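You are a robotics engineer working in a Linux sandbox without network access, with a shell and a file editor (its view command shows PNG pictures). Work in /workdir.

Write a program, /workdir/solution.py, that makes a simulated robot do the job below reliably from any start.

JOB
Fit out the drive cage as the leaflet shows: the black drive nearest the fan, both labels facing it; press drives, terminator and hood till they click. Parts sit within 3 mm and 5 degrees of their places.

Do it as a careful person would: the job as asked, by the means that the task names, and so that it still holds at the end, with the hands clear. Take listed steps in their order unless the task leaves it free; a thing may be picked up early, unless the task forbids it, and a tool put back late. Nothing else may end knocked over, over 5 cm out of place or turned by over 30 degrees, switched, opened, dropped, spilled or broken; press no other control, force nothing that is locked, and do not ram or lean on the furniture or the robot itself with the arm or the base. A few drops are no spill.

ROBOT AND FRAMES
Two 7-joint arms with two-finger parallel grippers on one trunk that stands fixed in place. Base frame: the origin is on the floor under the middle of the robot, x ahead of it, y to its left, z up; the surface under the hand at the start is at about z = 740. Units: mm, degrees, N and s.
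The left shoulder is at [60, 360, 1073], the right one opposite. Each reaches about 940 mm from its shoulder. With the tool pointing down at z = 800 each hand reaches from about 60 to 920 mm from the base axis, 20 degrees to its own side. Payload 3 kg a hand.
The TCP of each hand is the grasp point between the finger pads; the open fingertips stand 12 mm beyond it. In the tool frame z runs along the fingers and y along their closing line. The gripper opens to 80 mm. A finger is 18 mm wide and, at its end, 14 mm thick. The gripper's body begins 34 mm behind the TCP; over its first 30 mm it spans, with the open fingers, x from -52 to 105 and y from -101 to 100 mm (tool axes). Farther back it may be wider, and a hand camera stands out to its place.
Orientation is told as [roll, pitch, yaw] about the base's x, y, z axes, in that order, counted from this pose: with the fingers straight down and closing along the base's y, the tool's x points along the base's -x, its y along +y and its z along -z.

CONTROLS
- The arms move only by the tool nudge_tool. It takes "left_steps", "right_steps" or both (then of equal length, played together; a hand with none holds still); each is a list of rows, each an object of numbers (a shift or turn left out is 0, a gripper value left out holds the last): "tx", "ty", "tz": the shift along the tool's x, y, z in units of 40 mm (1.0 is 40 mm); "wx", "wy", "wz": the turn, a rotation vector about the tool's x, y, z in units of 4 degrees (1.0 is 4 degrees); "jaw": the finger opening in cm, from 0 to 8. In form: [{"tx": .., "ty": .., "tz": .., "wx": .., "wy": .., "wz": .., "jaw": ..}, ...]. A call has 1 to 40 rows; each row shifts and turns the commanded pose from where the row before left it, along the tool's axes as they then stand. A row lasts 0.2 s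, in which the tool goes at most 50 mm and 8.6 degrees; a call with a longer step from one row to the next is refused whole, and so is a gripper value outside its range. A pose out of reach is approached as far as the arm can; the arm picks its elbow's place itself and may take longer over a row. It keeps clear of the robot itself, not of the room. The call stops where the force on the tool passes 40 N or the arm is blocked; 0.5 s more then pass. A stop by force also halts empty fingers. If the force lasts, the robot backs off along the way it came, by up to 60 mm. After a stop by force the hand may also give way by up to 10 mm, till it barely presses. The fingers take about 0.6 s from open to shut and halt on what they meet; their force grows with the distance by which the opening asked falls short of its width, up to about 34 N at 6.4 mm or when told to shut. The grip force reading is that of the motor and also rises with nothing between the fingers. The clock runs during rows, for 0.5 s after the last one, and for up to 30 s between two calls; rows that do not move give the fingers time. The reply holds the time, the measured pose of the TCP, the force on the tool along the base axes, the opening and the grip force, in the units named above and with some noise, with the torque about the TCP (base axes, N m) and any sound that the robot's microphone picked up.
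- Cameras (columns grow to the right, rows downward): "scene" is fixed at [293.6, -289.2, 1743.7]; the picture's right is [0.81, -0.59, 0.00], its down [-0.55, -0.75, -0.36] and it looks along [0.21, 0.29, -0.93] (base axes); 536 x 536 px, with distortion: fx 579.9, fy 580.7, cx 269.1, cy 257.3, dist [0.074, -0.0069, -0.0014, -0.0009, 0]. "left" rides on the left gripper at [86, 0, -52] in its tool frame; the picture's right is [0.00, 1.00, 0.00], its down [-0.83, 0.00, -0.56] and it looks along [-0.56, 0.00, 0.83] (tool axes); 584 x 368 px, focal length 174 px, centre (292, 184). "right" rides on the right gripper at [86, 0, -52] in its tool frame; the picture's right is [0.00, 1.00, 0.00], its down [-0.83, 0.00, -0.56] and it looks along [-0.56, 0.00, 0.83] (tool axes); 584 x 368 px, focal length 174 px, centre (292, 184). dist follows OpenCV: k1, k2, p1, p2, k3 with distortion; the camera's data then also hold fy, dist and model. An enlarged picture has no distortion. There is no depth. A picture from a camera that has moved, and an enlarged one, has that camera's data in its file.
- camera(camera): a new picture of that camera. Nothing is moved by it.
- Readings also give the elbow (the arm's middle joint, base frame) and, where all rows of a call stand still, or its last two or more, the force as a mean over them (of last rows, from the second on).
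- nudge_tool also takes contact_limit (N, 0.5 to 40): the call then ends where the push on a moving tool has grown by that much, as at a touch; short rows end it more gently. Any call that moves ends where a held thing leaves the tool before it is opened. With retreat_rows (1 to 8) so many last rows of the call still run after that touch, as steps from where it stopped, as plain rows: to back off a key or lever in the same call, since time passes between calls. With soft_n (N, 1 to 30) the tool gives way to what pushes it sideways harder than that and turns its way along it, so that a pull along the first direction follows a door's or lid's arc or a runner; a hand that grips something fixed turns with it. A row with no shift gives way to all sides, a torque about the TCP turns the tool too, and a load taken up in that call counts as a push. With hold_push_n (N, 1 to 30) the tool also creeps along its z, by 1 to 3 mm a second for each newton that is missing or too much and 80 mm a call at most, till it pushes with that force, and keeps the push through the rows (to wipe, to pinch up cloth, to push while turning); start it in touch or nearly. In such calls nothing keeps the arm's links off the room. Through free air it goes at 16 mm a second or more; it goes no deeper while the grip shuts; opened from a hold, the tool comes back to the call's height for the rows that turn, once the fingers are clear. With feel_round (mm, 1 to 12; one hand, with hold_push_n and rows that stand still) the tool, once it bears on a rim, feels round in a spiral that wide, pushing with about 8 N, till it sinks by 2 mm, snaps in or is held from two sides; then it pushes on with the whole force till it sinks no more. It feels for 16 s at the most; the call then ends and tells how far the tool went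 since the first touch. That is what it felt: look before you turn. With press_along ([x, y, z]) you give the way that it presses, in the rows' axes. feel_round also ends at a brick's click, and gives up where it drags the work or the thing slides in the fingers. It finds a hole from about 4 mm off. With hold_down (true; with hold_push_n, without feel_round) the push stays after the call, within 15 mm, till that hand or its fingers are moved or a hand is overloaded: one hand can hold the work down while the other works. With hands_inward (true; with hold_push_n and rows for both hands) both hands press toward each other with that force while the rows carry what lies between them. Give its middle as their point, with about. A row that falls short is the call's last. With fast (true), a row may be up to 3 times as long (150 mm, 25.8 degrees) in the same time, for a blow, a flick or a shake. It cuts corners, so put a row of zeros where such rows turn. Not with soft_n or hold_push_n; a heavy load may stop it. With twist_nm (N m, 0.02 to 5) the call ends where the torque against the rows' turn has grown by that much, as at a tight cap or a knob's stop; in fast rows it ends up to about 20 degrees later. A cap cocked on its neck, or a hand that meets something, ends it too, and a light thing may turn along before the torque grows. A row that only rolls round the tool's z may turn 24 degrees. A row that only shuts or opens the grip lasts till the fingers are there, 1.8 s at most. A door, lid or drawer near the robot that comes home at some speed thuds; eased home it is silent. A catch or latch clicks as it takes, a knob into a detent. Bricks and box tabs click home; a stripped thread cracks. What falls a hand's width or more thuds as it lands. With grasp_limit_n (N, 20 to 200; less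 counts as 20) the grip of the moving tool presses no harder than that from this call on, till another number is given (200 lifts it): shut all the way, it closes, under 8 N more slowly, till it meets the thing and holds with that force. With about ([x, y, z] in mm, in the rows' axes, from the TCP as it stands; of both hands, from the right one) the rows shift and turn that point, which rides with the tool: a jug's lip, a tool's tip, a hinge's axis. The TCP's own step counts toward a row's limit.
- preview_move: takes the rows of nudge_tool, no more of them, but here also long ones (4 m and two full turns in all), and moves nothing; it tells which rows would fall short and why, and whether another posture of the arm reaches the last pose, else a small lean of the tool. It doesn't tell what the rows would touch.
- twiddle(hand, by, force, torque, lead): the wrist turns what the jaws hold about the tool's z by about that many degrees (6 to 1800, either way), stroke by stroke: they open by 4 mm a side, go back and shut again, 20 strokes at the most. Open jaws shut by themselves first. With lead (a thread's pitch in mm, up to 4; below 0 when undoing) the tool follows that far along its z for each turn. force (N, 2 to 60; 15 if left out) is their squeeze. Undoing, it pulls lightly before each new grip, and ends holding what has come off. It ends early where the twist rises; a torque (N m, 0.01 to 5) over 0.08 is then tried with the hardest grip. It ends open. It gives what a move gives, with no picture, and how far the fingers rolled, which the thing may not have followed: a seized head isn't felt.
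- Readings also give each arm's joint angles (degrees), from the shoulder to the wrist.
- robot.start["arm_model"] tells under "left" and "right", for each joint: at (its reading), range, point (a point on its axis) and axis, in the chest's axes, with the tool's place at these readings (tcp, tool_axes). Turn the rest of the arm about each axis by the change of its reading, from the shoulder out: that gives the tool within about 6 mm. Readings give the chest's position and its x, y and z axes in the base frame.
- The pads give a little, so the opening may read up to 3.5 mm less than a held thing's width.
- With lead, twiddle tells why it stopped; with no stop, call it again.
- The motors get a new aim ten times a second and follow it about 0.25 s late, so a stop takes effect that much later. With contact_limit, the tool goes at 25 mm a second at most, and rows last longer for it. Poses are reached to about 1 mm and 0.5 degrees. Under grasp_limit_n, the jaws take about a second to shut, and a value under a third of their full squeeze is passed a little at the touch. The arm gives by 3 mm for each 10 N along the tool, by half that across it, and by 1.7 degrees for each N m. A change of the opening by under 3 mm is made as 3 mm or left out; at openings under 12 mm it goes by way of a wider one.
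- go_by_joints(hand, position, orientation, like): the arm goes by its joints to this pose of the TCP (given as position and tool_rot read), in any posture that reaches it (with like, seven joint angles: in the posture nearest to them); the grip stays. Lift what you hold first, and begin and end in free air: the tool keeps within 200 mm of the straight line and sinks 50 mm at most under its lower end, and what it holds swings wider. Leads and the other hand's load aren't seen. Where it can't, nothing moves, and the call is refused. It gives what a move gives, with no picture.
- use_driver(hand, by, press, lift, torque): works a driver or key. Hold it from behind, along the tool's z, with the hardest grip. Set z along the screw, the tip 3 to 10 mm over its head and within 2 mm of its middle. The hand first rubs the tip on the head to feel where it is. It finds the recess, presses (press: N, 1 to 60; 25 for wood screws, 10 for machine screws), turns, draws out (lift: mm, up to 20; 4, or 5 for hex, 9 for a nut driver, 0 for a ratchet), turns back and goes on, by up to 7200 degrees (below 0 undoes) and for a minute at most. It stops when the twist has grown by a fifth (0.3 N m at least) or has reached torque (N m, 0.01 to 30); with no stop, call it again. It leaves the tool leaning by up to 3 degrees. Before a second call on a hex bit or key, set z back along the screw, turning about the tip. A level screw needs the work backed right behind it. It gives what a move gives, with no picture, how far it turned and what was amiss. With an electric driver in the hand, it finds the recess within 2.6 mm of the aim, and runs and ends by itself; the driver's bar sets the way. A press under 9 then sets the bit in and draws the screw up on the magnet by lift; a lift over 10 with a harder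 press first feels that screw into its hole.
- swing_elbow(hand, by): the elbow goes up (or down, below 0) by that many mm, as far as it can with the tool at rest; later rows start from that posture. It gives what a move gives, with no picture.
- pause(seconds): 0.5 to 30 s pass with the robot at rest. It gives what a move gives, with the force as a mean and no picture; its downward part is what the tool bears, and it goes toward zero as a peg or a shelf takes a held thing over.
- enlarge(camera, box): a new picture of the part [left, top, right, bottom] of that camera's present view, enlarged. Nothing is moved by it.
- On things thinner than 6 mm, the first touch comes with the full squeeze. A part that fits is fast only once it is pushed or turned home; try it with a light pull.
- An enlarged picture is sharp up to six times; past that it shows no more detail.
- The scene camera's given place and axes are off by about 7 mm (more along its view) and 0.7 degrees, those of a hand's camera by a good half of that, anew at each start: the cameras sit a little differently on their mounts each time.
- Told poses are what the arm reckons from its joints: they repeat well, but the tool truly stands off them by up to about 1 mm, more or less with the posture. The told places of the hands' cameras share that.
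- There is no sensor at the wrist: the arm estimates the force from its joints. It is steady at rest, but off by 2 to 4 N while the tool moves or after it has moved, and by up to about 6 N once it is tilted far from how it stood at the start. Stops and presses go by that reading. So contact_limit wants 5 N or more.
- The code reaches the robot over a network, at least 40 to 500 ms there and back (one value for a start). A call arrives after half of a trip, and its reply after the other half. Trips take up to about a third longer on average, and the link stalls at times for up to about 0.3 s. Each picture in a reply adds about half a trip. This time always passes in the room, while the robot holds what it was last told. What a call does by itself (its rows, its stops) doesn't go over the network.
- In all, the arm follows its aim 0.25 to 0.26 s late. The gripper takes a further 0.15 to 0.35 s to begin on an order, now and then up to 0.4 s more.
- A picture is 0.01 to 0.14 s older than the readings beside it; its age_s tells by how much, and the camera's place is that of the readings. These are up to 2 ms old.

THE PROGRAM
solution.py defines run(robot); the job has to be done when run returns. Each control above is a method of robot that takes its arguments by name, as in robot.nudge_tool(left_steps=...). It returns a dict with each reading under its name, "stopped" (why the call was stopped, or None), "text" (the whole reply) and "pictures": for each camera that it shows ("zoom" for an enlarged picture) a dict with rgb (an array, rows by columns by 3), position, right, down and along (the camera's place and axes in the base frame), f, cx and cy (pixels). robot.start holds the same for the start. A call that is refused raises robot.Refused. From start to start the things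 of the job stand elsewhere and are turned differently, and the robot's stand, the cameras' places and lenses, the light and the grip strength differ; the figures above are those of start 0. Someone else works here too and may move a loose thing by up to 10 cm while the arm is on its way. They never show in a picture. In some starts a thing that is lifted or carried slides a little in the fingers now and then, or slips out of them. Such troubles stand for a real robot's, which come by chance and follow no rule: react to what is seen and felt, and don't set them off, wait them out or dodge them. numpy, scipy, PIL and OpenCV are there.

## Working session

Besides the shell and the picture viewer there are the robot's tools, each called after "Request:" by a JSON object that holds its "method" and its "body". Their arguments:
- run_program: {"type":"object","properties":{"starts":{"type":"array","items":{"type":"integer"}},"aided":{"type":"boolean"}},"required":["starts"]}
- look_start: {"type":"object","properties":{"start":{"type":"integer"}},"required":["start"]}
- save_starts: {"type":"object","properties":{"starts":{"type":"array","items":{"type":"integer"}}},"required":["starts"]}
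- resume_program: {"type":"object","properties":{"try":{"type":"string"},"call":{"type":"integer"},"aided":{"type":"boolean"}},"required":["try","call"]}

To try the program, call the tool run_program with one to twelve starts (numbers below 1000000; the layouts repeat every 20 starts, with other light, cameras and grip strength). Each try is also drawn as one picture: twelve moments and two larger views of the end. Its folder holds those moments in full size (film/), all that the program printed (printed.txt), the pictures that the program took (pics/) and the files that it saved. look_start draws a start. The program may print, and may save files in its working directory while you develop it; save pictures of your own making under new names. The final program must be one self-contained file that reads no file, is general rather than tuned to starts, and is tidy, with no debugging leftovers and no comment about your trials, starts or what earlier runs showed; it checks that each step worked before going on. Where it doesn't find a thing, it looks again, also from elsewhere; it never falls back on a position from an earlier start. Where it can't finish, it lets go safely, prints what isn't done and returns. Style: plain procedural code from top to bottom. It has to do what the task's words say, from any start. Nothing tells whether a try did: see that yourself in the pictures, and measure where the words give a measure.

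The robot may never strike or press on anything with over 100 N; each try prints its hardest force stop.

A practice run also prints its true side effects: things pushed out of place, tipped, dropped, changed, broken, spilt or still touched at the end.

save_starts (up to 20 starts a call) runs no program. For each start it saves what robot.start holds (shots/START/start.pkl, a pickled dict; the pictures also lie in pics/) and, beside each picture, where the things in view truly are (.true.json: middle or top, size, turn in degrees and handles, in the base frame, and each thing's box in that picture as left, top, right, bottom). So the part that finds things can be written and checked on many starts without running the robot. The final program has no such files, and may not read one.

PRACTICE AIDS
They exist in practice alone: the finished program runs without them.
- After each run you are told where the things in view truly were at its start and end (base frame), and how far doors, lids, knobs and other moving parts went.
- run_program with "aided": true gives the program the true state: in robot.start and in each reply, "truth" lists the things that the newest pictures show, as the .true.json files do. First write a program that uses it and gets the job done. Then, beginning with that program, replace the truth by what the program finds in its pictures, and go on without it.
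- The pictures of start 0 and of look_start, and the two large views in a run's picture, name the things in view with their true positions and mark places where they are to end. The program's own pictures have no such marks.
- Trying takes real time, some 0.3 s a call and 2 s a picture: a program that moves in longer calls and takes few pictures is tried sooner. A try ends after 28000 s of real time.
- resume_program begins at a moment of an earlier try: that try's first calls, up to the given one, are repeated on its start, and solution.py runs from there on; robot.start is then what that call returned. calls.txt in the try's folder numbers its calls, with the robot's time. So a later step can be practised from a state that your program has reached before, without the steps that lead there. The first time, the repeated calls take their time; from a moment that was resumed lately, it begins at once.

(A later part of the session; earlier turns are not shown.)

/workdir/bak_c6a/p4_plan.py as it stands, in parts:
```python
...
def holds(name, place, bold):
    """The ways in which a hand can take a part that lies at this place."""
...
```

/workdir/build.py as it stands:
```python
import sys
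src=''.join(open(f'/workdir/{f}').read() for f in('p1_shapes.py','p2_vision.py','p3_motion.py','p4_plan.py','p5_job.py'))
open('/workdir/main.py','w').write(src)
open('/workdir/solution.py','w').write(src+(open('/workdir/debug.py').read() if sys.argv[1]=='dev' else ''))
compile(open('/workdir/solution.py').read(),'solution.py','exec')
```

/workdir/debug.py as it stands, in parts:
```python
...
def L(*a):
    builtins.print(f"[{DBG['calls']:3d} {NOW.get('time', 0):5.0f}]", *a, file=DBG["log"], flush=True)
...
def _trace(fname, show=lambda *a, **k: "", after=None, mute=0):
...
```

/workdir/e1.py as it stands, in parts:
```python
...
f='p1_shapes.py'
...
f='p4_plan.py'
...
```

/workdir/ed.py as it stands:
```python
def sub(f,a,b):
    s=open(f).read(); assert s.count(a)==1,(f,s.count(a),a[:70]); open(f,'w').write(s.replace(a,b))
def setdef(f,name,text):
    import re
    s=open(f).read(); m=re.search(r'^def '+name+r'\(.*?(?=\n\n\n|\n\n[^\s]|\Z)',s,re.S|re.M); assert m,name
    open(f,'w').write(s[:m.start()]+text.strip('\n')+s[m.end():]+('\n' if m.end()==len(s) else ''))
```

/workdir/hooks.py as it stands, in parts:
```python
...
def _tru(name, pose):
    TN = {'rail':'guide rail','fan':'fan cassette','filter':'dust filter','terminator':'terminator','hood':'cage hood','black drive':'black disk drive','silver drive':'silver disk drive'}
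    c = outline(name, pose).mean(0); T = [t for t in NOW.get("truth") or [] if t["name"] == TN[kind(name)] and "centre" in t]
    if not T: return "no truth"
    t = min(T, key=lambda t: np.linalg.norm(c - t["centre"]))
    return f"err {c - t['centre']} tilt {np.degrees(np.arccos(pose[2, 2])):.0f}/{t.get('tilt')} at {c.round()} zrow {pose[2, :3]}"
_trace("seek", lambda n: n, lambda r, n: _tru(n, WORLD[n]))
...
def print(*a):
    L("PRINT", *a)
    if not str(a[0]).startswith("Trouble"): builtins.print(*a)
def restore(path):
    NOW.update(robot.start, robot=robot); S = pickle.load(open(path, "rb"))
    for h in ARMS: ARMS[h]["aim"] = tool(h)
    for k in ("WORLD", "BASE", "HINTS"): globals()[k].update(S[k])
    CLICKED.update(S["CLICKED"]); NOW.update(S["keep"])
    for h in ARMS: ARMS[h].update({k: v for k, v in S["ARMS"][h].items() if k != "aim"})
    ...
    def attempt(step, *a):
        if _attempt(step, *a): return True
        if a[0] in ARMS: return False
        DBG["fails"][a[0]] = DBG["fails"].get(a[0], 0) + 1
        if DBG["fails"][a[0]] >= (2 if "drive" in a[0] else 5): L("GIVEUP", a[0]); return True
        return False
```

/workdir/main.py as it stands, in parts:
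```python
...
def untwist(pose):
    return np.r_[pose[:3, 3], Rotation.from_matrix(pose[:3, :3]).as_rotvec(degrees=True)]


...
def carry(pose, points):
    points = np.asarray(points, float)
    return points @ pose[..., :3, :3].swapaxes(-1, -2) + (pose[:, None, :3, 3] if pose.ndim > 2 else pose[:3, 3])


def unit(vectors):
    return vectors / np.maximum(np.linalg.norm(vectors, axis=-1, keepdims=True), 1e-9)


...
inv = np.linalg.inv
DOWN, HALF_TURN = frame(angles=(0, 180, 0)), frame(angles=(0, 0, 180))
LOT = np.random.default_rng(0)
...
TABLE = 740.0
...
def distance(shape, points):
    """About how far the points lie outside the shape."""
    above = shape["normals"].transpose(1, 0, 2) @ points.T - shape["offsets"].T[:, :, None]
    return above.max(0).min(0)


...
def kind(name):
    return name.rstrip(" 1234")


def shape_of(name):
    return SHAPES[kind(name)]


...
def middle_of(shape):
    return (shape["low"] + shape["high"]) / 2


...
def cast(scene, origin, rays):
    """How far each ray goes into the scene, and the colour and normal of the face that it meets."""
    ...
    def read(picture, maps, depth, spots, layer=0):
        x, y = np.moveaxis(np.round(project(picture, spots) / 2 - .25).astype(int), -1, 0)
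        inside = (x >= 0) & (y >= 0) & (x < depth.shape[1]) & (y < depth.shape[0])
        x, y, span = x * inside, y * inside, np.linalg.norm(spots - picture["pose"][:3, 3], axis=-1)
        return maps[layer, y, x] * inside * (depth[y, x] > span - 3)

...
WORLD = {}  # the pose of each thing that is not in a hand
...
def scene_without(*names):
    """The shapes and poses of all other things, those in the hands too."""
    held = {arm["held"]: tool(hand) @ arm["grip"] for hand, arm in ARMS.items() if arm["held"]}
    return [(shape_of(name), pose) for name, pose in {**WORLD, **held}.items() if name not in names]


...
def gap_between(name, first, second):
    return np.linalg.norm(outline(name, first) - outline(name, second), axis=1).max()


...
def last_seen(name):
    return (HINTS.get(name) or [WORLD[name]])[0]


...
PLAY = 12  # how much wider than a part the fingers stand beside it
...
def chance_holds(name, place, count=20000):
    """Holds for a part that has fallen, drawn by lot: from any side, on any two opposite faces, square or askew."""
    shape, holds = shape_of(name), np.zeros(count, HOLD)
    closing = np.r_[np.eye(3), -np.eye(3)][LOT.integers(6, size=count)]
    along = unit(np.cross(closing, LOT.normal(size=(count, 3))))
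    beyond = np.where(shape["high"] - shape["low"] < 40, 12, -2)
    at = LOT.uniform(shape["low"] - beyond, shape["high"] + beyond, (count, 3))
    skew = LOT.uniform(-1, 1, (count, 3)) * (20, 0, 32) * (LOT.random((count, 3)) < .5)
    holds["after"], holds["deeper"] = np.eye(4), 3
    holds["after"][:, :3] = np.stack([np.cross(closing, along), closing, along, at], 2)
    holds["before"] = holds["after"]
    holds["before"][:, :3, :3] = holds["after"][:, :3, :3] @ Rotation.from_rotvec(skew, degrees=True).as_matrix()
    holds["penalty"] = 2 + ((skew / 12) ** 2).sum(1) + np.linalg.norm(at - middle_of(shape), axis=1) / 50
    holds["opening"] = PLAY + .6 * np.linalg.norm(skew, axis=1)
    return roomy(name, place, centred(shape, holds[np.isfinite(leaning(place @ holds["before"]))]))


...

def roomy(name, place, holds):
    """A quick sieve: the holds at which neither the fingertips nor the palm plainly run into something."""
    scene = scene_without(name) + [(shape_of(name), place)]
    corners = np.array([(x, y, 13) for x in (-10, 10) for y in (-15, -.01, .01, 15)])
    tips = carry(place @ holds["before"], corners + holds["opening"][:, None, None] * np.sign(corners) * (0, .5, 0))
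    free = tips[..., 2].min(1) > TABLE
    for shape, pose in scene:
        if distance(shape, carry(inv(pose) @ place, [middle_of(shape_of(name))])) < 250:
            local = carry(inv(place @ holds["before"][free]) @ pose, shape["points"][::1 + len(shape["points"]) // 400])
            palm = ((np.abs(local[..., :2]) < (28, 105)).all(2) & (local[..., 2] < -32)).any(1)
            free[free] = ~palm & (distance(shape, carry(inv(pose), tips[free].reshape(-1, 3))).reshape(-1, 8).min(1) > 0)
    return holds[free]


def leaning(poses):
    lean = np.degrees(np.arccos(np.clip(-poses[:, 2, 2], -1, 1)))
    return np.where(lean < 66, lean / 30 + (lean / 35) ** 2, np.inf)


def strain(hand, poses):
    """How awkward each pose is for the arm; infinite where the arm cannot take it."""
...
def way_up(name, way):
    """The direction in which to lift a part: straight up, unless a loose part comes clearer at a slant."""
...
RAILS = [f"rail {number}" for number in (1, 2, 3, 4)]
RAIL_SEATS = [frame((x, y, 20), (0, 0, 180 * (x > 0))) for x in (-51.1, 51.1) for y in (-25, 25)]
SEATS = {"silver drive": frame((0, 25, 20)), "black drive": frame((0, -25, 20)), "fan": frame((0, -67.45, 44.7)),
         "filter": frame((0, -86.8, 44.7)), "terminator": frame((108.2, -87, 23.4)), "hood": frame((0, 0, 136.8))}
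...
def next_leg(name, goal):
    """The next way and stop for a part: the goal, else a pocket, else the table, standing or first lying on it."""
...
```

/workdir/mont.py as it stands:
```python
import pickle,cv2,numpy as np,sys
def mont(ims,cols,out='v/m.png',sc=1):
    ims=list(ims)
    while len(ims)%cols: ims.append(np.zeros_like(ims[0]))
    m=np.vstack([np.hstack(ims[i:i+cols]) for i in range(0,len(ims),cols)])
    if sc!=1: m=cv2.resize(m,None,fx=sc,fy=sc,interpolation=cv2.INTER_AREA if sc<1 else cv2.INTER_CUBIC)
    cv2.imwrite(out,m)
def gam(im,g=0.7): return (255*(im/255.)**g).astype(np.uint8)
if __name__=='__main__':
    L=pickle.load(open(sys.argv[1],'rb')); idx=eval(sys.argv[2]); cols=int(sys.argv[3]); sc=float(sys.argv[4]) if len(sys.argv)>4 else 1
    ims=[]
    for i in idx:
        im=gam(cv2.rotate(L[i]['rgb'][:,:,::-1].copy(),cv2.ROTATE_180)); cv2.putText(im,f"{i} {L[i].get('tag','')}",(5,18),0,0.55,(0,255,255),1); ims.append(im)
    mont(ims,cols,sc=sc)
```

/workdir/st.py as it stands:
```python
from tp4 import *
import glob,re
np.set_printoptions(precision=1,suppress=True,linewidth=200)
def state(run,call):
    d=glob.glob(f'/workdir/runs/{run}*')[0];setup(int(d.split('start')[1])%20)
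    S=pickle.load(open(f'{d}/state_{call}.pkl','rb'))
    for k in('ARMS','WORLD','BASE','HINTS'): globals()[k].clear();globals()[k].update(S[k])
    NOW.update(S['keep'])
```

```bash
cd /workdir; python3 lg.py 033 0.0 | grep -v "^ <disc" | grep -v "^\[[0-9]*\] rail .: . sink -\?[0-9.]* ok$" | cut -c1-480
```

```text
## 033_start112 [258   838] PRINT real s 1540 pics 82 clicks 0
[108] rail 3: R DROP *thud !123[ the rail 3 slipped out of the fingers]
[123] rail 3: NOTSEEN <seek rail 3@129> found:err [ 0.49 -0.4 0.05] tilt 91/90 at [ 874. -105. 744.] zrow [-1. -0. -0.01] NOWAY !145[ no arm can bring the rail 3 to its place]
[145] rail 4: R DROP *thud !161[ the rail 4 slipped out of the fingers]
[161] rail 4: NOTSEEN <seek rail 4@167> found:err [1.11 1.15 0.56] tilt 24/24 at [ 692. -154. 827.] zrow [ 0.36 -0.19 0.92] NOWAY !179[ no arm can bring the rail 4 to its place]
[179] rail 3: <seek rail 3@179> found:err [ 0.57 -0.37 -0.04] tilt 91/90 at [ 875. -105. 744.] zrow [-1. -0. -0.01] NOWAY !190[ no arm can bring the rail 3 to its place]
[190] rail 3: <seek rail 3@190> found:err [ 0.37 -0.46 0.05] tilt 91/90 at [ 874. -105. 744.] zrow [-1. -0. -0.01] NOWAY !206[ no arm can bring the rail 3 to its place]
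[206] rail 4: <seek rail 4@206> found:err [0.84 1.33 0.81] tilt 24/24 at [ 692. -154. 827.] zrow [ 0.35 -0.19 0.92] NOWAY !219[ no arm can bring the rail 4 to its place]
[219] rail 4: <seek rail 4@219> found:err [1.03 1.03 1.01] tilt 24/24 at [ 692. -154. 827.] zrow [ 0.35 -0.19 0.92] NOWAY !231[ no arm can bring the rail 4 to its place]
[231] rail 3: <seek rail 3@231> found:err [ 0.71 -0.52 -0.35] tilt 91/90 at [ 875. -106. 744.] zrow [-1. 0. -0.01] NOWAY !242[ no arm can bring the rail 3 to its place] GIVEUP
[242] rail 4: <seek rail 4@242> found:err [0.92 1.11 1.1 ] tilt 24/24 at [ 692. -154. 827.] zrow [ 0.35 -0.18 0.92] NOWAY !257[ no arm can bring the rail 4 to its place] GIVEUP
## 033_start113 [207   455] PRINT real s 589 pics 66 clicks 0
[59] rail 1: L DROP *thud !69[ the rail 1 slipped out of the fingers]
[69] rail 1: <seek rail 1@69> !88[ the rail 1 was not found]
[88] rail 2: L DROP !102[ the rail 2 slipped out of the fingers]
[102] rail 2: ok
[159] rail 1: <seek rail 1@159> !177[ the rail 1 was not found]
[177] rail 1: <seek rail 1@177> !191[ the rail 1 was not found]
[191] rail 1: <seek rail 1@191> !206[ the rail 1 was not found] GIVEUP
## 033_start114 [389  1144] PRINT real s 1410 pics 115 clicks 0
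[117] rail 3: R DROP !132[ the rail 3 slipped out of the fingers]
[132] rail 3: NOTSEEN <seek rail 3@137> found:err [ 0.33 -0.8 -0.36] tilt 28/28 at [ 613. -115. 826.] zrow [0.46 0.05 0.89] NOWAY dragged !156[ the rail 3 lay where no hand could take it]
[156] rail 4: R DROP *thud !168[ the rail 4 slipped out of the fingers]
[168] rail 4: NOTSEEN <seek rail 4@173> found:err [ 1.21 -0.66 -0.31] tilt 28/28 at [ 613. -115. 826.] zrow [0.46 0.05 0.89] NOWAY dragged !196[ the rail 4 lay where no hand could take it]
[196] rail 3: <seek rail 3@196> found:err [ 0.62 -1.67 0.17] tilt 28/28 at [ 613. -115. 826.] zrow [0.46 0.04 0.89] NOWAY dragged !217[ the rail 3 lay where no hand could take it]
[217] rail 3: <seek rail 3@217> found:err [ 0.89 -1.41 -0.16] tilt 28/28 at [ 612. -114. 826.] zrow [0.46 0.06 0.88] NOWAY dragged !243[ the rail 3 lay where no hand could take it]
[243] rail 4: <seek rail 4@243> found:err [ 0.57 -0.83 -0.36] tilt 27/27 at [ 610. -114. 826.] zrow [0.46 0.05 0.89] NOWAY dragged !266[ the rail 4 lay where no hand could take it]
[266] rail 4: <seek rail 4@266> found:err [ 0.74 -1.16 -0.43] tilt 29/29 at [ 608. -113. 826.] zrow [0.47 0.12 0.88] NOWAY dragged !310[ the rail 4 lay where no hand could take it]
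[310] rail 3: <seek rail 3@310> found:err [ 0.65 -1.01 -0.87] tilt 30/30 at [ 607. -113. 825.] zrow [0.47 0.15 0.87] NOWAY dragged !333[ the rail 3 lay where no hand could take it] GIVEUP
[333] rail 4: <seek rail 4@333> found:err [ 0.98 -1. -0.84] tilt 29/29 at [ 604. -112. 825.] zrow [0.47 0.12 0.88] NOWAY dragged !387[ the rail 4 lay where no hand could take it] GIVEUP
## 033_start115 [ 56    87] PRINT real s 108 pics 26 clicks 0
ValueError: cannot convert float NaN to integer
ValueError: cannot convert float NaN to integer
[56] rail 1:
## 033_start116 [268   608] PRINT real s 809 pics 69 clicks 0
[48] rail 1: L DROP *thud !61[ the rail 1 slipped out of the fingers]
[61] rail 1: NOTSEEN <seek rail 1@66> found:err [ 0.47 -0.69 0.13] tilt 107/108 at [ 521. -190. 773.] zrow [-0.89 -0.35 -0.3 ] NOWAY dragged !87[ the rail 1 lay where no hand could take it]
[115] rail 3: L DROP !129[ the rail 3 slipped out of the fingers]
[129] rail 3: ok
[154] rail 1: <seek rail 1@154> found:err [ 0.97 -0.32 0.24] tilt 90/90 at [ 447. -177. 744.] zrow [1. 0. 0.] {c15.1 w33 sk[-0,-0,28] [4,4] None} L sink 10.1p <seek rail 1@207> found:err [ 0. -0.69 -0.2 ] tilt 90/90 at [513. 499. 744.] zrow [1. 0. 0.] {c13.2 w33 sk[0,-0,0] [36,54] 'rail holder'} L sink -0.2 L sink 0.3 ok
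## 033_start117 [357   950] PRINT real s 1266 pics 103 clicks 0
[104] rail 3: L DROP *thud !115[ the rail 3 slipped out of the fingers]
[115] rail 3: NOTSEEN <seek rail 3@124> found:err [ 0.54 -0.82 -0.42] tilt 38/37 at [552. -46. 812.] zrow [-0.61 -0.02 0.79] NOWAY !145[ no arm can bring the rail 3 to its place]
[145] rail 4: L DROP *thud !157[ the rail 4 slipped out of the fingers]
[157] rail 4: NOTSEEN <seek rail 4@166> found:err [-0.4 0.52 0.74] tilt 22/22 at [561. -82. 828.] zrow [ 0.14 -0.35 0.93] NOWAY !192[ no arm can bring the rail 4 to its place]
[192] rail 3: NOTSEEN <seek rail 3@197> found:err [ 0.12 -0.4 0.14] tilt 37/37 at [551. -45. 812.] zrow [-0.61 -0. 0.79] NOWAY !208[ no arm can bring the rail 3 to its place]
[208] rail 3: NOTSEEN <seek rail 3@213> found:err [ 0.2 -0.54 -0.34] tilt 37/37 at [551. -46. 812.] zrow [-0.61 -0. 0.79] NOWAY !230[ no arm can bring the rail 3 to its place]
[230] rail 4: <seek rail 4@230> found:err [-0.22 0.6 0.73] tilt 22/22 at [561. -82. 828.] zrow [ 0.14 -0.35 0.93] {c19.2 w4 sk[-5,0,22] [21,50] None} L sink -2.3p <seek rail 4@269> found:err [-0.09 -0.69 0.18] tilt 90/90 at [516. 439. 756.] zrow [ 0. -1. 0.] {c11.6 w4 sk[0,-0,0] [30,60] 'rail holder'} L sink -0.1 L sink 1.2 ok
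[330] rail 3: NOTSEEN <seek rail 3@339> found:err [0.6 0.01 0.16] tilt 39/38 at [549. -45. 811.] zrow [-0.62 -0. 0.78] NOWAY !355[ no arm can bring the rail 3 to its place] GIVEUP
## 033_start118 [177   336] PRINT real s 422 pics 56 clicks 0
[106] rail 3: L DROP !119[ the rail 3 slipped out of the fingers]
[119] rail 3: ok
[120] rail 4: R DROP *thud !134[ the rail 4 slipped out of the fingers]
[134] rail 4: NOTSEEN <seek rail 4@139> found:err [ 1.63 -1.01 0.86] tilt 22/22 at [651. -67. 826.] zrow [-0.1 0.36 0.93] R sink 0.1 ok
## 033_start119 [251   499] PRINT real s 581 pics 71 clicks 0
[60] rail 1: L DROP *thud !70[ the rail 1 slipped out of the fingers]
[70] rail 1: NOTSEEN <seek rail 1@75> found:err [0.69 0.07 0.66] tilt 15/15 at [689. -40. 819.] zrow [-0.26 0. 0.96] {c6.8 w33 sk[0,-0,0] [3,18] 'rail holder'} L sink -0.5 L sink 0.3 ok
[197] rail 4: R DROP *thud !208[ the rail 4 slipped out of the fingers]
[208] rail 4: NOTSEEN <seek rail 4@213> found:err [-1.13 -0.12 0.19] tilt 3/2 at [ 711. -156. 833.] zrow [ 0.04 -0.01 1. ] R sink 0.3 ok
## 033_start120 [448   955] PRINT real s 1112 pics 102 clicks 0
[75] rail 2: L DROP *thud !87[ the rail 2 slipped out of the fingers]
[87] rail 2: NOTSEEN <seek rail 2@96> found:err [-0.39 0.18 -4.25] tilt 96/95 at [660. 25. 746.] zrow [-0.99 -0.06 -0.11] {c6.2 w33 sk[2,-0,0] [4,8] None} L sink 1.7p <seek rail 2@149> found:err [-1. 0.23 -0.25] tilt 90/90 at [641. 413. 744.] zrow [ 1. -0. -0.] {c15.0 w33 sk[0,0,0] [26,64] 'rail holder'} L sink -0.3 L sink 0.6 ok
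[209] rail 3: L DROP *thud !221[ the rail 3 slipped out of the fingers]
[221] rail 3: NOTSEEN <seek rail 3@230> found:err [0.29 0.98 0.57] tilt 96/95 at [679. 16. 753.] zrow [ 0.98 0.17 -0.11] {c17.4 w33 sk[-14,-0,0] [35,62] 'rail holder'} L sink 31.5 sink 31.2 sink 33.4 sink 31.4 sink 30.7 sink 32.9 !308[ the rail 3 does not go home] <put_back left@308> sink -0.6p
[354] rail 3: <seek rail 3@354> found:err [-0.5 0.47 0.44] tilt 96/95 at [680. 16. 752.] zrow [ 0.98 0.14 -0.1 ] {c15.7 w33 sk[-13,0,0] [35,61] 'rail holder'} !384[ the rail 3 does not come free]
[384] rail 3: <seek rail 3@384> found:err [-0.47 0.97 0.65] tilt 95/95 at [675. 17. 751.] zrow [ 0.99 0.09 -0.09] {c14.6 w33 sk[6,0,-1] [30,65] 'rail holder'} L sink 0.1 L sink -0.0 ok
## 033_start121 [227   571] PRINT real s 932 pics 68 clicks 0
[85] rail 2: L DROP !98[ the rail 2 slipped out of the fingers]
[98] rail 2: ok
[99] rail 3: L DROP *thud !110[ the rail 3 slipped out of the fingers]
[110] rail 3: NOTSEEN <seek rail 3@118> found:err [-0.11 -0.3 -0.14] tilt 30/30 at [681. -68. 825.] zrow [ 0.47 -0.16 0.87] NOWAY dragged !140[ the rail 3 lay where no hand could take it]
[140] rail 4: R <discover cage@158> sink -0.3 ok
[181] rail 3: <seek rail 3@181> found:err [-0.16 0.23 -0.35] tilt 38/38 at [679. -60. 816.] zrow [ 0.57 -0.24 0.79] NOWAY !200[ no arm can bring the rail 3 to its place]
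[200] rail 3: <seek rail 3@200> found:err [-0.09 0.15 -0.26] tilt 38/38 at [679. -60. 816.] zrow [ 0.57 -0.24 0.79] NOWAY !213[ no arm can bring the rail 3 to its place]
[213] rail 3: <seek rail 3@213> found:err [-0.09 0.25 -0.46] tilt 38/38 at [679. -60. 816.] zrow [ 0.57 -0.24 0.79] NOWAY !226[ no arm can bring the rail 3 to its place] GIVEUP
## 033_start122 [280   607] PRINT real s 713 pics 75 clicks 0
[62] rail 1: L DROP *thud !73[ the rail 1 slipped out of the fingers]
[73] rail 1: NOTSEEN <seek rail 1@78> found:err [-0.85 0.41 -0.98] tilt 90/90 at [818. 177. 743.] zrow [-1. -0.01 0. ] NOWAY dragged !101[ the rail 1 lay where no hand could take it]
[101] rail 2: L DROP !113[ the rail 2 slipped out of the fingers]
[113] rail 2: NOTSEEN <seek rail 2@121> found:err [-1.34 -0.43 -0.26] tilt 4/4 at [691. -15. 950.] zrow [-0.07 0. 1. ] R sink -0.5 ok
[214] rail 1: <seek rail 1@214> found:err [-0.79 1.62 -1.18] tilt 91/90 at [771. 361. 743.] zrow [-1. -0.01 -0.02] {c15.9 w33 sk[0,0,0] [49,43] 'rail holder'} L sink 0.6 L sink -0.1 ok
## 033_start123 [263   658] PRINT real s 1041 pics 74 clicks 0
[104] rail 3: L DROP *thud !116[ the rail 3 slipped out of the fingers]
[116] rail 3: NOTSEEN <seek rail 3@124> found:err [ 1.44 -2.68 -0.98] tilt 13/15 at [657. -7. 830.] zrow [ 0.23 -0.04 0.97] {c12.5 w27 sk[10,-0,0] [15,28] 'rail holder'} L sink 0.5 L sink 0.1 ok
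[192] rail 4: L DROP *thud !203[ the rail 4 slipped out of the fingers]
[203] rail 4: NOTSEEN <seek rail 4@208> found:err [-0.72 -0.21 0.74] tilt 29/29 at [671. 3. 824.] zrow [ 0.44 -0.2 0.88] NOWAY !223[ no arm can bring the rail 4 to its place]
[223] rail 4: <seek rail 4@223> found:err [-0.67 -0.19 0.86] tilt 29/29 at [671. 3. 824.] zrow [ 0.44 -0.2 0.88] NOWAY !236[ no arm can bring the rail 4 to its place]
[236] rail 4: <seek rail 4@236> found:err [-0.62 -0.37 0.64] tilt 29/29 at [671. 3. 824.] zrow [ 0.44 -0.2 0.88] NOWAY !249[ no arm can bring the rail 4 to its place]
[249] rail 4: <seek rail 4@249> found:err [-0.73 0.04 1. ] tilt 29/29 at [671. 3. 824.] zrow [ 0.44 -0.2 0.88] NOWAY !262[ no arm can bring the rail 4 to its place] GIVEUP
```

```bash
cd /workdir && export OMP_NUM_THREADS=1; cat > w3.py <<'EOF'
from st import *
import cv2
from mont import mont
CASES=[('032_start10',344,'rail 4'),('032_start10',476,'rail 4'),('032_start14',362,'rail 2'),('032_start15',293,'rail 3'),('032_start17',238,'rail 3'),('032_start17',298,'rail 4'),
('033_start112',179,'rail 4'),('033_start114',146,'rail 3'),('033_start117',145,'rail 3'),('033_start117',192,'rail 4'),('033_start121',130,'rail 3'),('033_start123',223,'rail 4')]
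def fix(run,call):
    d=glob.glob(f'/workdir/runs/{run}*')[0]
    C=[int(re.findall(r'state_(\d+)',f)[0]) for f in glob.glob(d+'/state_*')]
    return min(C,key=lambda c:abs(c-call))
def top(items,c=3.2):
    xs=np.arange(-70,70,1/c);ys=np.arange(-62,62,1/c);X,Y=np.meshgrid(xs,ys)
    eye=np.array([0,0,3000.]);rays=unit(np.c_[X.ravel(),Y.ravel(),np.full(X.size,140)]-eye)
    r=[cast(items,eye,a) for a in np.array_split(rays,20)];d=np.concatenate([x[0] for x in r]);f=np.concatenate([x[1] for x in r])
    z=3000-d;im=np.nan_to_num(f[:,:3]*(0.35+np.clip(z,0,170)[:,None]/170)).clip(0,255)
    return im.reshape(*X.shape,3)[::-1,:,::-1].astype(np.uint8).copy()
if __name__=='__main__':
  ims=[]
  for run,call,name in CASES:
    call=fix(run,call);state(run,call);C=inv(WORLD['cage']);loc=C@WORLD[name]
    print(run,call,name,'foot',loc[:3,3],'top',carry(loc,(0,0,146)),'x',loc[:3,0],'y',loc[:3,1])
    im=top([(shape_of(n),C@p) for n,p in WORLD.items() if n=='cage' or 'rail ' in n and 'holder' not in n])
    cv2.putText(im,f'{run[4:]} top {carry(loc,(0,0,146))[2]:.0f} tilt {np.degrees(np.arccos(loc[2,2])):.0f}',(5,16),0,.55,(0,255,255),1);ims.append(im)
  mont(ims,4)
EOF
python3 w3.py
```

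```text
032_start10 344 rail 4 foot [ 7.9  8.5 16.9] top [ 31.2 -42.1 151.9] x [-0.6 -0.8 -0.2] y [ 0.8 -0.5 -0.3]
032_start10 476 rail 4 foot [ 2.4  1.  15.1] top [ 26.2 -49.5 150.1] x [-0.  -0.9 -0.3] y [ 1.   0.1 -0.2]
032_start14 362 rail 2 foot [-41.7  -1.4  13.6] top [ 46.7  -1.4 129.8] x [ 0.8  0.  -0.6] y [-0.  1.  0.]
032_start15 293 rail 3 foot [-36.5  32.6  16.9] top [ 44.8 -30.3 120.5] x [ 0.7 -0.1 -0.7] y [0.4 0.9 0.3]
032_start17 238 rail 3 foot [10.3 -4.7 19.8] top [ 49.  -31.2 158.1] x [-0.8  0.5  0.3] y [-0.5 -0.9 -0. ]
032_start17 298 rail 4 foot [29.4 28.2 25. ] top [-46.6 -20.  139.9] x [-0.9  0.2 -0.5] y [-0.  -0.9 -0.4]
033_start112 179 rail 4 foot [ 1.8 -0.4 19.6] top [-44.7  35.  153.4] x [ 0.9 -0.1  0.4] y [ 0.2  1.  -0.2]
033_start114 149 rail 3 foot [ -4.9 -17.9  21.2] top [-40.1  40.1 150.5] x [ 0.4 -0.8  0.5] y [0.9 0.4 0. ]
033_start117 145 rail 3 foot [ 41.2 -29.9  13.3] top [-47.4 -20.4 129. ] x [-0.8  0.1 -0.6] y [-0.1 -1.  -0. ]
033_start117 192 rail 4 foot [22.7 15.  19.7] top [ 41.1 -36.8 154.9] x [-1.   0.   0.1] y [-0.1 -0.9 -0.4]
033_start121 134 rail 3 foot [-24.8 -30.6  20.9] top [ 46.8 -21.2 147.8] x [-0.8 -0.4  0.5] y [ 0.4 -0.9 -0.2]
033_start123 223 rail 4 foot [17.   0.8 19.4] top [-48.2  27.8 147.2] x [0.9 0.1 0.4] y [ 0.   1.  -0.2]
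```

View /workdir/v/m.png

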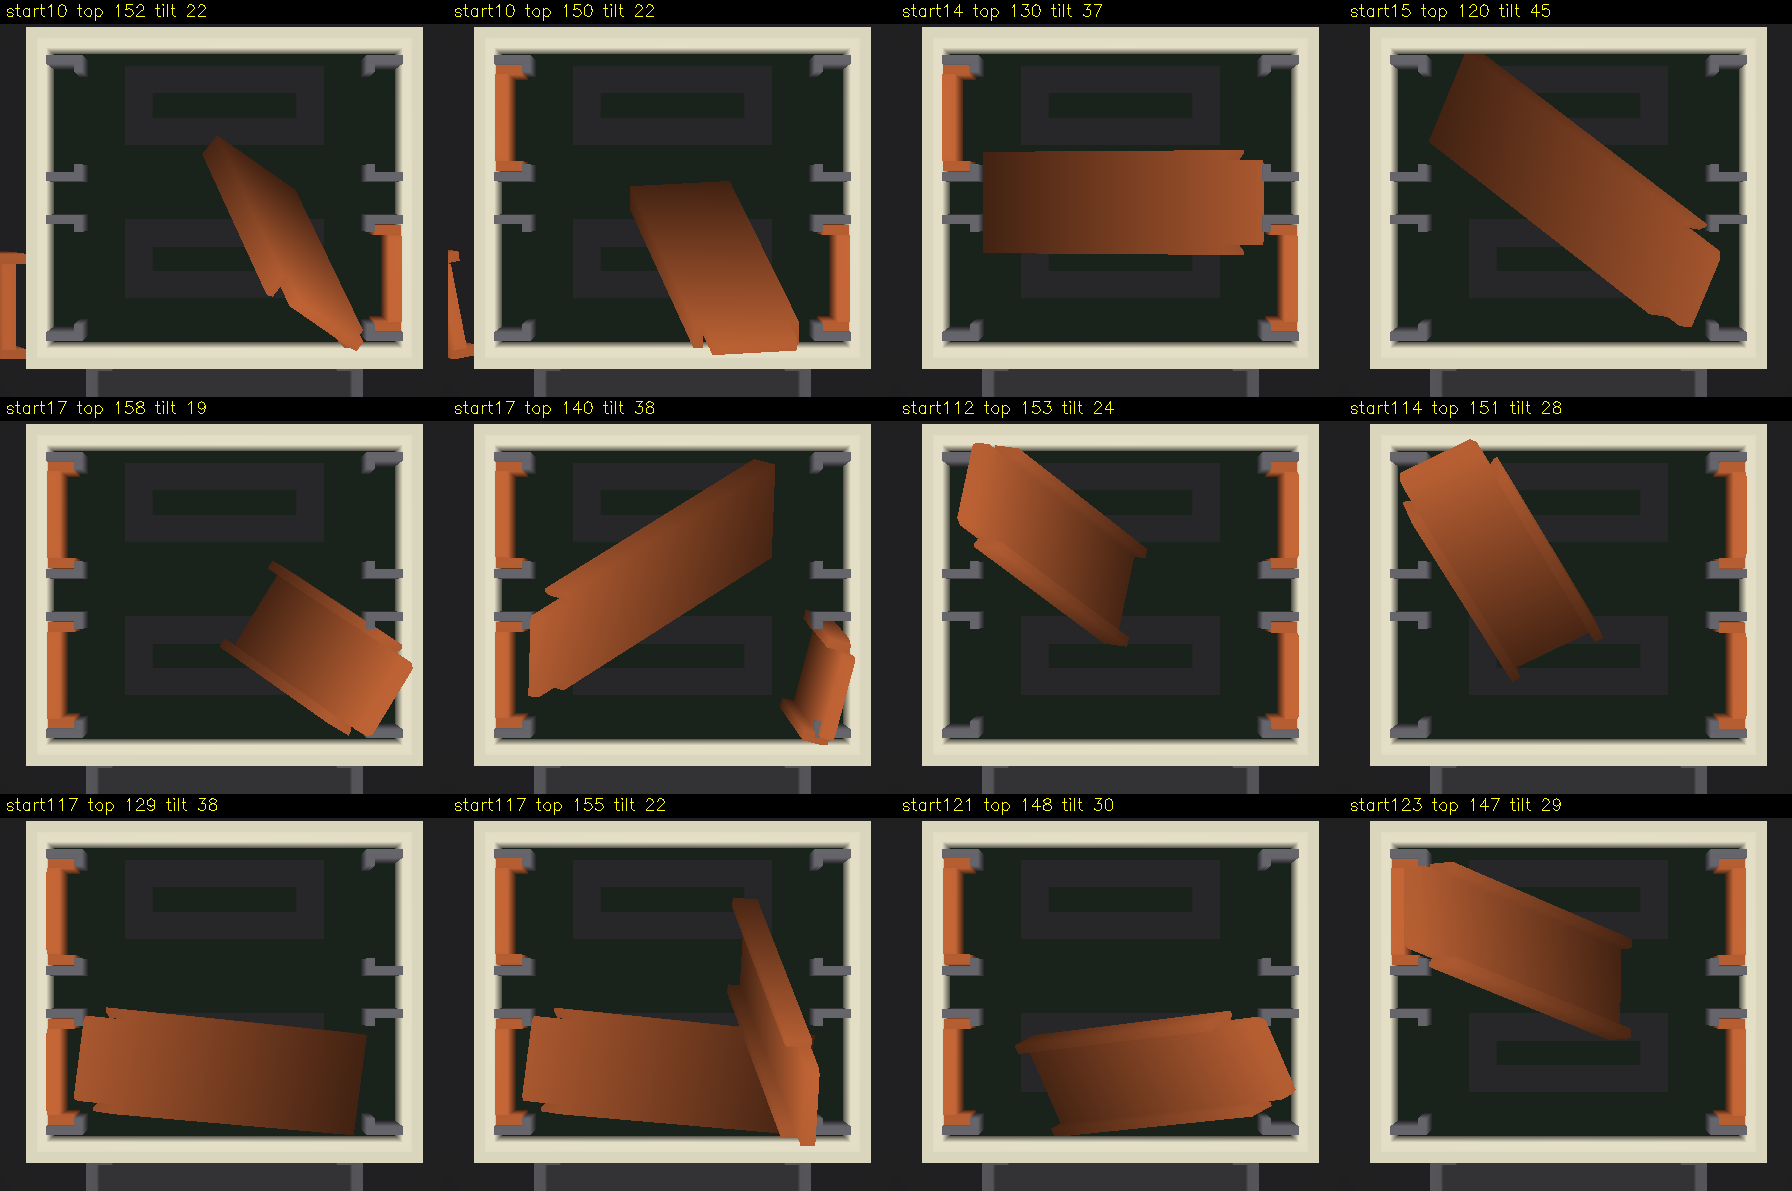

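```bash
cd /workdir && export OMP_NUM_THREADS=1; cat > e12.py <<'EOF'
from ed import *
sub('p4_plan.py','''    beyond = np.where(shape["high"] - shape["low"] < 40, 12, -2)
    at = LOT.uniform(shape["low"] - beyond, shape["high"] + beyond, (count, 3))
''','''    at = middle_of(shape) + ((shape["high"] - shape["low"]) / 2 + 10) * (2 * LOT.beta(.7, .7, (count, 3)) - 1)
''')
setdef('p4_plan.py','roomy','''
def roomy(name, place, holds):
    """A quick sieve: the holds at which neither the shutting fingers nor the palm plainly run into something."""
    corners = np.array([(x, y, 13) for x in (-10, 10) for y in (-15, -.01, .01, 15)])
    tips = carry(holds["before"], corners + holds["opening"][:, None, None] * np.sign(corners) * (0, .5, 0))
    free = carry(place, tips)[..., 2].min(1) > TABLE
    for shape, pose in [(shape_of(name), place)] + scene_without(name):
        points = carry(inv(place) @ pose, shape["points"])
        gaps = distance(shape_of(name), points)
        if gaps.min() < 110:
            some = points[LOT.choice(len(points), 400, p=unit((gaps + 15) ** -1) ** 2)]
            x, y, z = np.moveaxis(carry(inv(holds["before"][free]), some), 2, 0)
            beside = np.abs(y) - holds["opening"][free, None] / 2
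            palm = (np.abs(x) < 28) & (np.abs(y) < 105) & (z < -32)
            fingers = ((np.abs(x) < 9.5) & (z < 12.5) & (beside < np.clip(9.5 - .8 * z, 15, 29.5))
                       & (beside > (0 if pose is place else -PLAY / 2)))
            inside = distance(shape, carry(inv(pose) @ place, tips[free].reshape(-1, 3))).reshape(-1, 8) < 0
            free[free] = ~((palm | fingers).any(1) | inside.any(1))
    return holds[free]
''')
EOF
cp p4_plan.py /tmp/p4_before.py; python3 e12.py; python3 build.py dev; cat > w1.py <<'EOF'
from w3 import *
import main,sys,time
def st(p): return np.r_[p[:3,3],Rotation.from_matrix(p[:3,:3]).as_euler('xyz',degrees=True)]
for run,call,name in eval(sys.argv[1]):
    call=fix(run,call);state(run,call);t=time.time()
    loc=inv(WORLD['cage'])@WORLD[name]
    print(run,call,name,'top',carry(loc,(0,0,146)),end=' ',flush=True)
    way,stop=next_leg(name,('cage',RAIL_SEATS[0]))
    if way: print('    ',way['hand'],round(way['cost'],1),'w',round(way['width']),'skew',untwist(inv(way['after'])@way['before'])[3:],'on',st(way['after']@DOWN),stop[0],'up',np.round(way_up(name,way),2).tolist(),round(time.time()-t),'s',flush=True)
    else: print('     NOWAY',round(time.time()-t),'s',flush=True)
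EOF
(python3 w1.py "CASES[:6]" > o1.txt 2>&1 &) ; python3 w1.py "CASES[6:]" > o2.txt 2>&1; sleep 25; cat o1.txt o2.txt
```

```text
032_start10 344 rail 4 top [ 31.2 -42.1 151.9]      left 7.7 w 4 skew [0. 0. 0.] on [ -2.   -7.2 153.4   0.   -9.6  90. ] rail holder up [0.18, 0.18, 0.97] 9 s
032_start10 476 rail 4 top [ 26.2 -49.5 150.1]      left 7.7 w 4 skew [ 4.4 -0.   0. ] on [ -2.   -6.7 154.1   0.   -0.5  90. ] rail holder up [0.57, 0.0, 0.82] 8 s
032_start14 362 rail 2 top [ 46.7  -1.4 129.8]      left 10.2 w 27 skew [0. 0. 0.] on [-12.2   0.  142.9   0.   38.1 180. ] rail holder up [0.0, 0.26, 0.97] 10 s
032_start15 293 rail 3 top [ 44.8 -30.3 120.5]      NOWAY 38 s
032_start17 238 rail 3 top [ 49.  -31.2 158.1]      right 7.1 w 4 skew [-8.8  0.   0. ] on [ -2.    0.8 149.8   0.   -8.7  90. ] rail holder up [0.0, 0.57, 0.82] 3 s
032_start17 298 rail 4 top [-46.6 -20.  139.9]      NOWAY 37 s
033_start112 179 rail 4 top [-44.7  35.  153.4]      right 10.3 w 4 skew [12.5  0.  -0. ] on [ -2.  -10.1 152.7   0.   19.6 -90. ] rail holder up [-0.66, 0.66, 0.34] 9 s
033_start114 149 rail 3 top [-40.1  40.1 150.5]      right 11.3 w 4 skew [ 5.2 -0.   0. ] on [ -2.   19.1 154.5   0.   -6.  -90. ] rail holder up [-0.41, 0.41, 0.82] 10 s
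033_start117 145 rail 3 top [-47.4 -20.4 129. ]      NOWAY 37 s
033_start117 192 rail 4 top [ 41.1 -36.8 154.9]      left 7.0 w 4 skew [0. 0. 0.] on [ -2.  -11.7 149.3   0.  -10.4  90. ] rail holder up [0.26, 0.0, 0.97] 5 s
033_start121 134 rail 3 top [ 46.8 -21.2 147.8]      NOWAY 35 s
033_start123 223 rail 4 top [-48.2  27.8 147.2]      NOWAY 36 s
```

```bash
cd /workdir && rm -f DROPS ONLY; cat > RESUME <<'EOF'
CANDS = eval(open('/workdir/CANDS').read())
def _t(run, call): return float([l.split() for l in open(f'/workdir/runs/{run}/calls.txt') if l.split()[0] == str(call)][0][1])
run_, call_, name_ = min(CANDS, key=lambda c: abs(_t(*c[:2]) - robot.start['time']))
L('RESUMED', run_, call_, name_, _t(run_, call_), robot.start['time'])
restore(f'/workdir/runs/{run_}/state_{call_}.pkl')
if kind(name_) == 'rail':
    free_ = [s for s in RAIL_SEATS if all(gap_between('rail', WORLD['cage'] @ s, WORLD[n]) > 6 for n in RAILS)]
    seat_ = min(free_, key=lambda s: np.linalg.norm((WORLD['cage'] @ s - last_seen(name_))[:2, 3]))
else: seat_ = SEATS[name_]
builtins.print('RESULT', any(attempt(install, name_, seat_) for _ in range(3)))
EOF
echo "[('033_start112',179,'rail 4'),('033_start114',149,'rail 3'),('032_start10',344,'rail 4'),('032_start17',238,'rail 3'),('033_start117',192,'rail 4')]" > CANDS
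sed -i "s/round(float(np.degrees(np.arccos(-(p @ r\[0\]\[\"after\"\])\[2, 2\]))))/round(float(np.degrees(np.arccos(np.clip(-(p @ r[0][\"after\"])[2, 2], -1, 1)))))/; s/np.arccos(pose\[2, 2\])/np.arccos(np.clip(pose[2, 2], -1, 1))/" hooks.py; grep -c "np.clip" hooks.py
cat >> hooks.py <<'EOF'
_trace("jaws", None, lambda r, h, o: (o, r))
EOF
python3 build.py dev
```

```text
2
```

Request:
{"method": "resume_program", "body": {"try": "033_start112", "call": 179, "aided": true}}

```text
start 112: the program ran to its end; ended at 622 s after 67 calls; force stops 0; side effects: none; picture: runs/034_start112/film.png
truly, at the start (base frame, mm): drive cage middle [712.0, -91.0, 812.0], turned 119.0 degrees; guide rail middle [718.0, 266.0, 823.0], turned 88.0 degrees; guide rail middle [716.0, 214.0, 823.0], turned 88.0 degrees; guide rail middle [714.0, 162.0, 823.0], turned -92.0 degrees; guide rail middle [712.0, 110.0, 823.0], turned -92.0 degrees; fan cassette middle [629.0, 243.0, 801.0], turned -92.0 degrees; dust filter middle [625.0, 139.0, 801.0], turned -92.0 degrees; silver disk drive middle [743.0, -316.0, 828.0], turned -87.0 degrees; black disk drive middle [683.0, -319.0, 828.0], turned -87.0 degrees; terminator middle [623.0, -423.0, 771.0], turned -87.0 degrees; cage hood middle [559.0, -319.0, 777.0], turned 161.0 degrees; rail holder middle [677.0, 189.0, 762.0], turned -92.0 degrees; drive holder middle [660.0, -350.0, 765.0], turned -87.0 degrees
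truly, at the end (base frame, mm): drive cage middle [712.0, -91.0, 812.0], turned 119.0 degrees; guide rail middle [693.0, -71.0, 833.0], turned 119.0 degrees; guide rail middle [649.0, -95.0, 833.0], turned 119.0 degrees; guide rail middle [874.0, -105.0, 744.0], turned -156.0 degrees; guide rail middle [688.0, -133.0, 811.0], turned -67.0 degrees; fan cassette middle [629.0, 243.0, 801.0], turned -92.0 degrees; dust filter middle [625.0, 139.0, 801.0], turned -92.0 degrees; silver disk drive middle [743.0, -316.0, 828.0], turned -87.0 degrees; black disk drive middle [683.0, -319.0, 828.0], turned -87.0 degrees; terminator middle [623.0, -423.0, 771.0], turned -87.0 degrees; cage hood middle [559.0, -319.0, 777.0], turned 161.0 degrees; drive holder middle [660.0, -350.0, 765.0], turned -87.0 degrees; drive cage leaflet middle [1029.0, -17.0, 873.0], turned -79.0 degrees; rail holder middle [677.0, 189.0, 762.0], turned -92.0 degrees
RESULT False
real s 406 pics 16 clicks 0
```

Request:
{"method": "resume_program", "body": {"try": "033_start114", "call": 149, "aided": true}}

```text
start 114: the program ran to its end; ended at 420 s after 65 calls; force stops 0; side effects: none; picture: runs/035_start114/film.png
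truly, at the start (base frame, mm): drive cage middle [579.0, -59.0, 812.0], turned 164.0 degrees; guide rail middle [587.0, 270.0, 823.0], turned 88.0 degrees; guide rail middle [586.0, 218.0, 823.0], turned 88.0 degrees; guide rail middle [584.0, 166.0, 823.0], turned -92.0 degrees; guide rail middle [583.0, 114.0, 823.0], turned -92.0 degrees; fan cassette middle [499.0, 246.0, 801.0], turned -92.0 degrees; dust filter middle [496.0, 142.0, 801.0], turned -92.0 degrees; silver disk drive middle [650.0, -324.0, 828.0], turned -88.0 degrees; black disk drive middle [591.0, -326.0, 828.0], turned -88.0 degrees; terminator middle [530.0, -430.0, 771.0], turned -88.0 degrees; cage hood middle [445.0, -301.0, 774.0], turned 53.0 degrees; rail holder middle [547.0, 193.0, 762.0], turned -92.0 degrees; drive holder middle [568.0, -357.0, 765.0], turned -88.0 degrees
truly, at the end (base frame, mm): drive cage middle [579.0, -59.0, 812.0], turned 164.0 degrees; guide rail middle [551.0, -59.0, 833.0], turned 164.0 degrees; guide rail middle [537.0, -106.0, 833.0], turned 164.0 degrees; guide rail middle [650.0, -87.0, 833.0], turned -16.0 degrees; guide rail middle [583.0, 114.0, 823.0], turned -92.0 degrees; fan cassette middle [499.0, 246.0, 801.0], turned -92.0 degrees; dust filter middle [496.0, 142.0, 801.0], turned -92.0 degrees; silver disk drive middle [650.0, -324.0, 828.0], turned -88.0 degrees; black disk drive middle [591.0, -326.0, 828.0], turned -88.0 degrees; terminator middle [530.0, -430.0, 771.0], turned -88.0 degrees; cage hood middle [445.0, -301.0, 774.0], turned 53.0 degrees; drive cage leaflet middle [917.0, -133.0, 873.0], turned -75.0 degrees; drive holder middle [568.0, -357.0, 765.0], turned -88.0 degrees; rail holder middle [547.0, 193.0, 762.0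], turned -92.0 degrees
RESULT True
real s 269 pics 12 clicks 0
```

Request:
{"method": "resume_program", "body": {"try": "032_start17", "call": 238, "aided": true}}

```text
start 17: the program ran to its end; ended at 665 s after 63 calls; force stops 0; side effects: none; picture: runs/036_start17/film.png
truly, at the start (base frame, mm): drive cage middle [541.0, -72.0, 812.0], turned -98.0 degrees; guide rail middle [540.0, 270.0, 823.0], turned 88.0 degrees; guide rail middle [538.0, 218.0, 823.0], turned 88.0 degrees; guide rail middle [536.0, 166.0, 823.0], turned -92.0 degrees; guide rail middle [534.0, 114.0, 823.0], turned -92.0 degrees; fan cassette middle [451.0, 247.0, 801.0], turned -92.0 degrees; dust filter middle [447.0, 143.0, 801.0], turned -92.0 degrees; silver disk drive middle [618.0, -339.0, 828.0], turned -93.0 degrees; black disk drive middle [558.0, -335.0, 828.0], turned -93.0 degrees; terminator middle [489.0, -434.0, 771.0], turned -93.0 degrees; cage hood middle [436.0, -280.0, 775.0], turned 179.0 degrees; rail holder middle [499.0, 193.0, 762.0], turned -92.0 degrees; drive holder middle [532.0, -364.0, 765.0], turned -93.0 degrees; drive cage leaflet middle [851.0, -72.0, 873.0], turned -81.0 degrees
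truly, at the end (base frame, mm): drive cage middle [541.0, -72.0, 812.0], turned -98.0 degrees; guide rail middle [558.0, 3.0, 833.0], turned 82.0 degrees; guide rail middle [608.0, -5.0, 833.0], turned 82.0 degrees; guide rail middle [544.0, -99.0, 833.0], turned -98.0 degrees; guide rail middle [532.0, 114.0, 823.0], turned -93.0 degrees; fan cassette middle [450.0, 248.0, 801.0], turned -93.0 degrees; dust filter middle [446.0, 144.0, 801.0], turned -93.0 degrees; silver disk drive middle [618.0, -339.0, 828.0], turned -93.0 degrees; black disk drive middle [558.0, -335.0, 828.0], turned -93.0 degrees; terminator middle [489.0, -434.0, 771.0], turned -93.0 degrees; cage hood middle [436.0, -280.0, 775.0], turned 179.0 degrees; drive cage leaflet middle [851.0, -72.0, 873.0], turned -81.0 degrees; drive holder middle [532.0, -364.0, 765.0], turned -93.0 degrees; rail holder middle [498.0, 194.0, 762.0], turned -93.0 degrees
RESULT True
real s 417 pics 14 clicks 0
```

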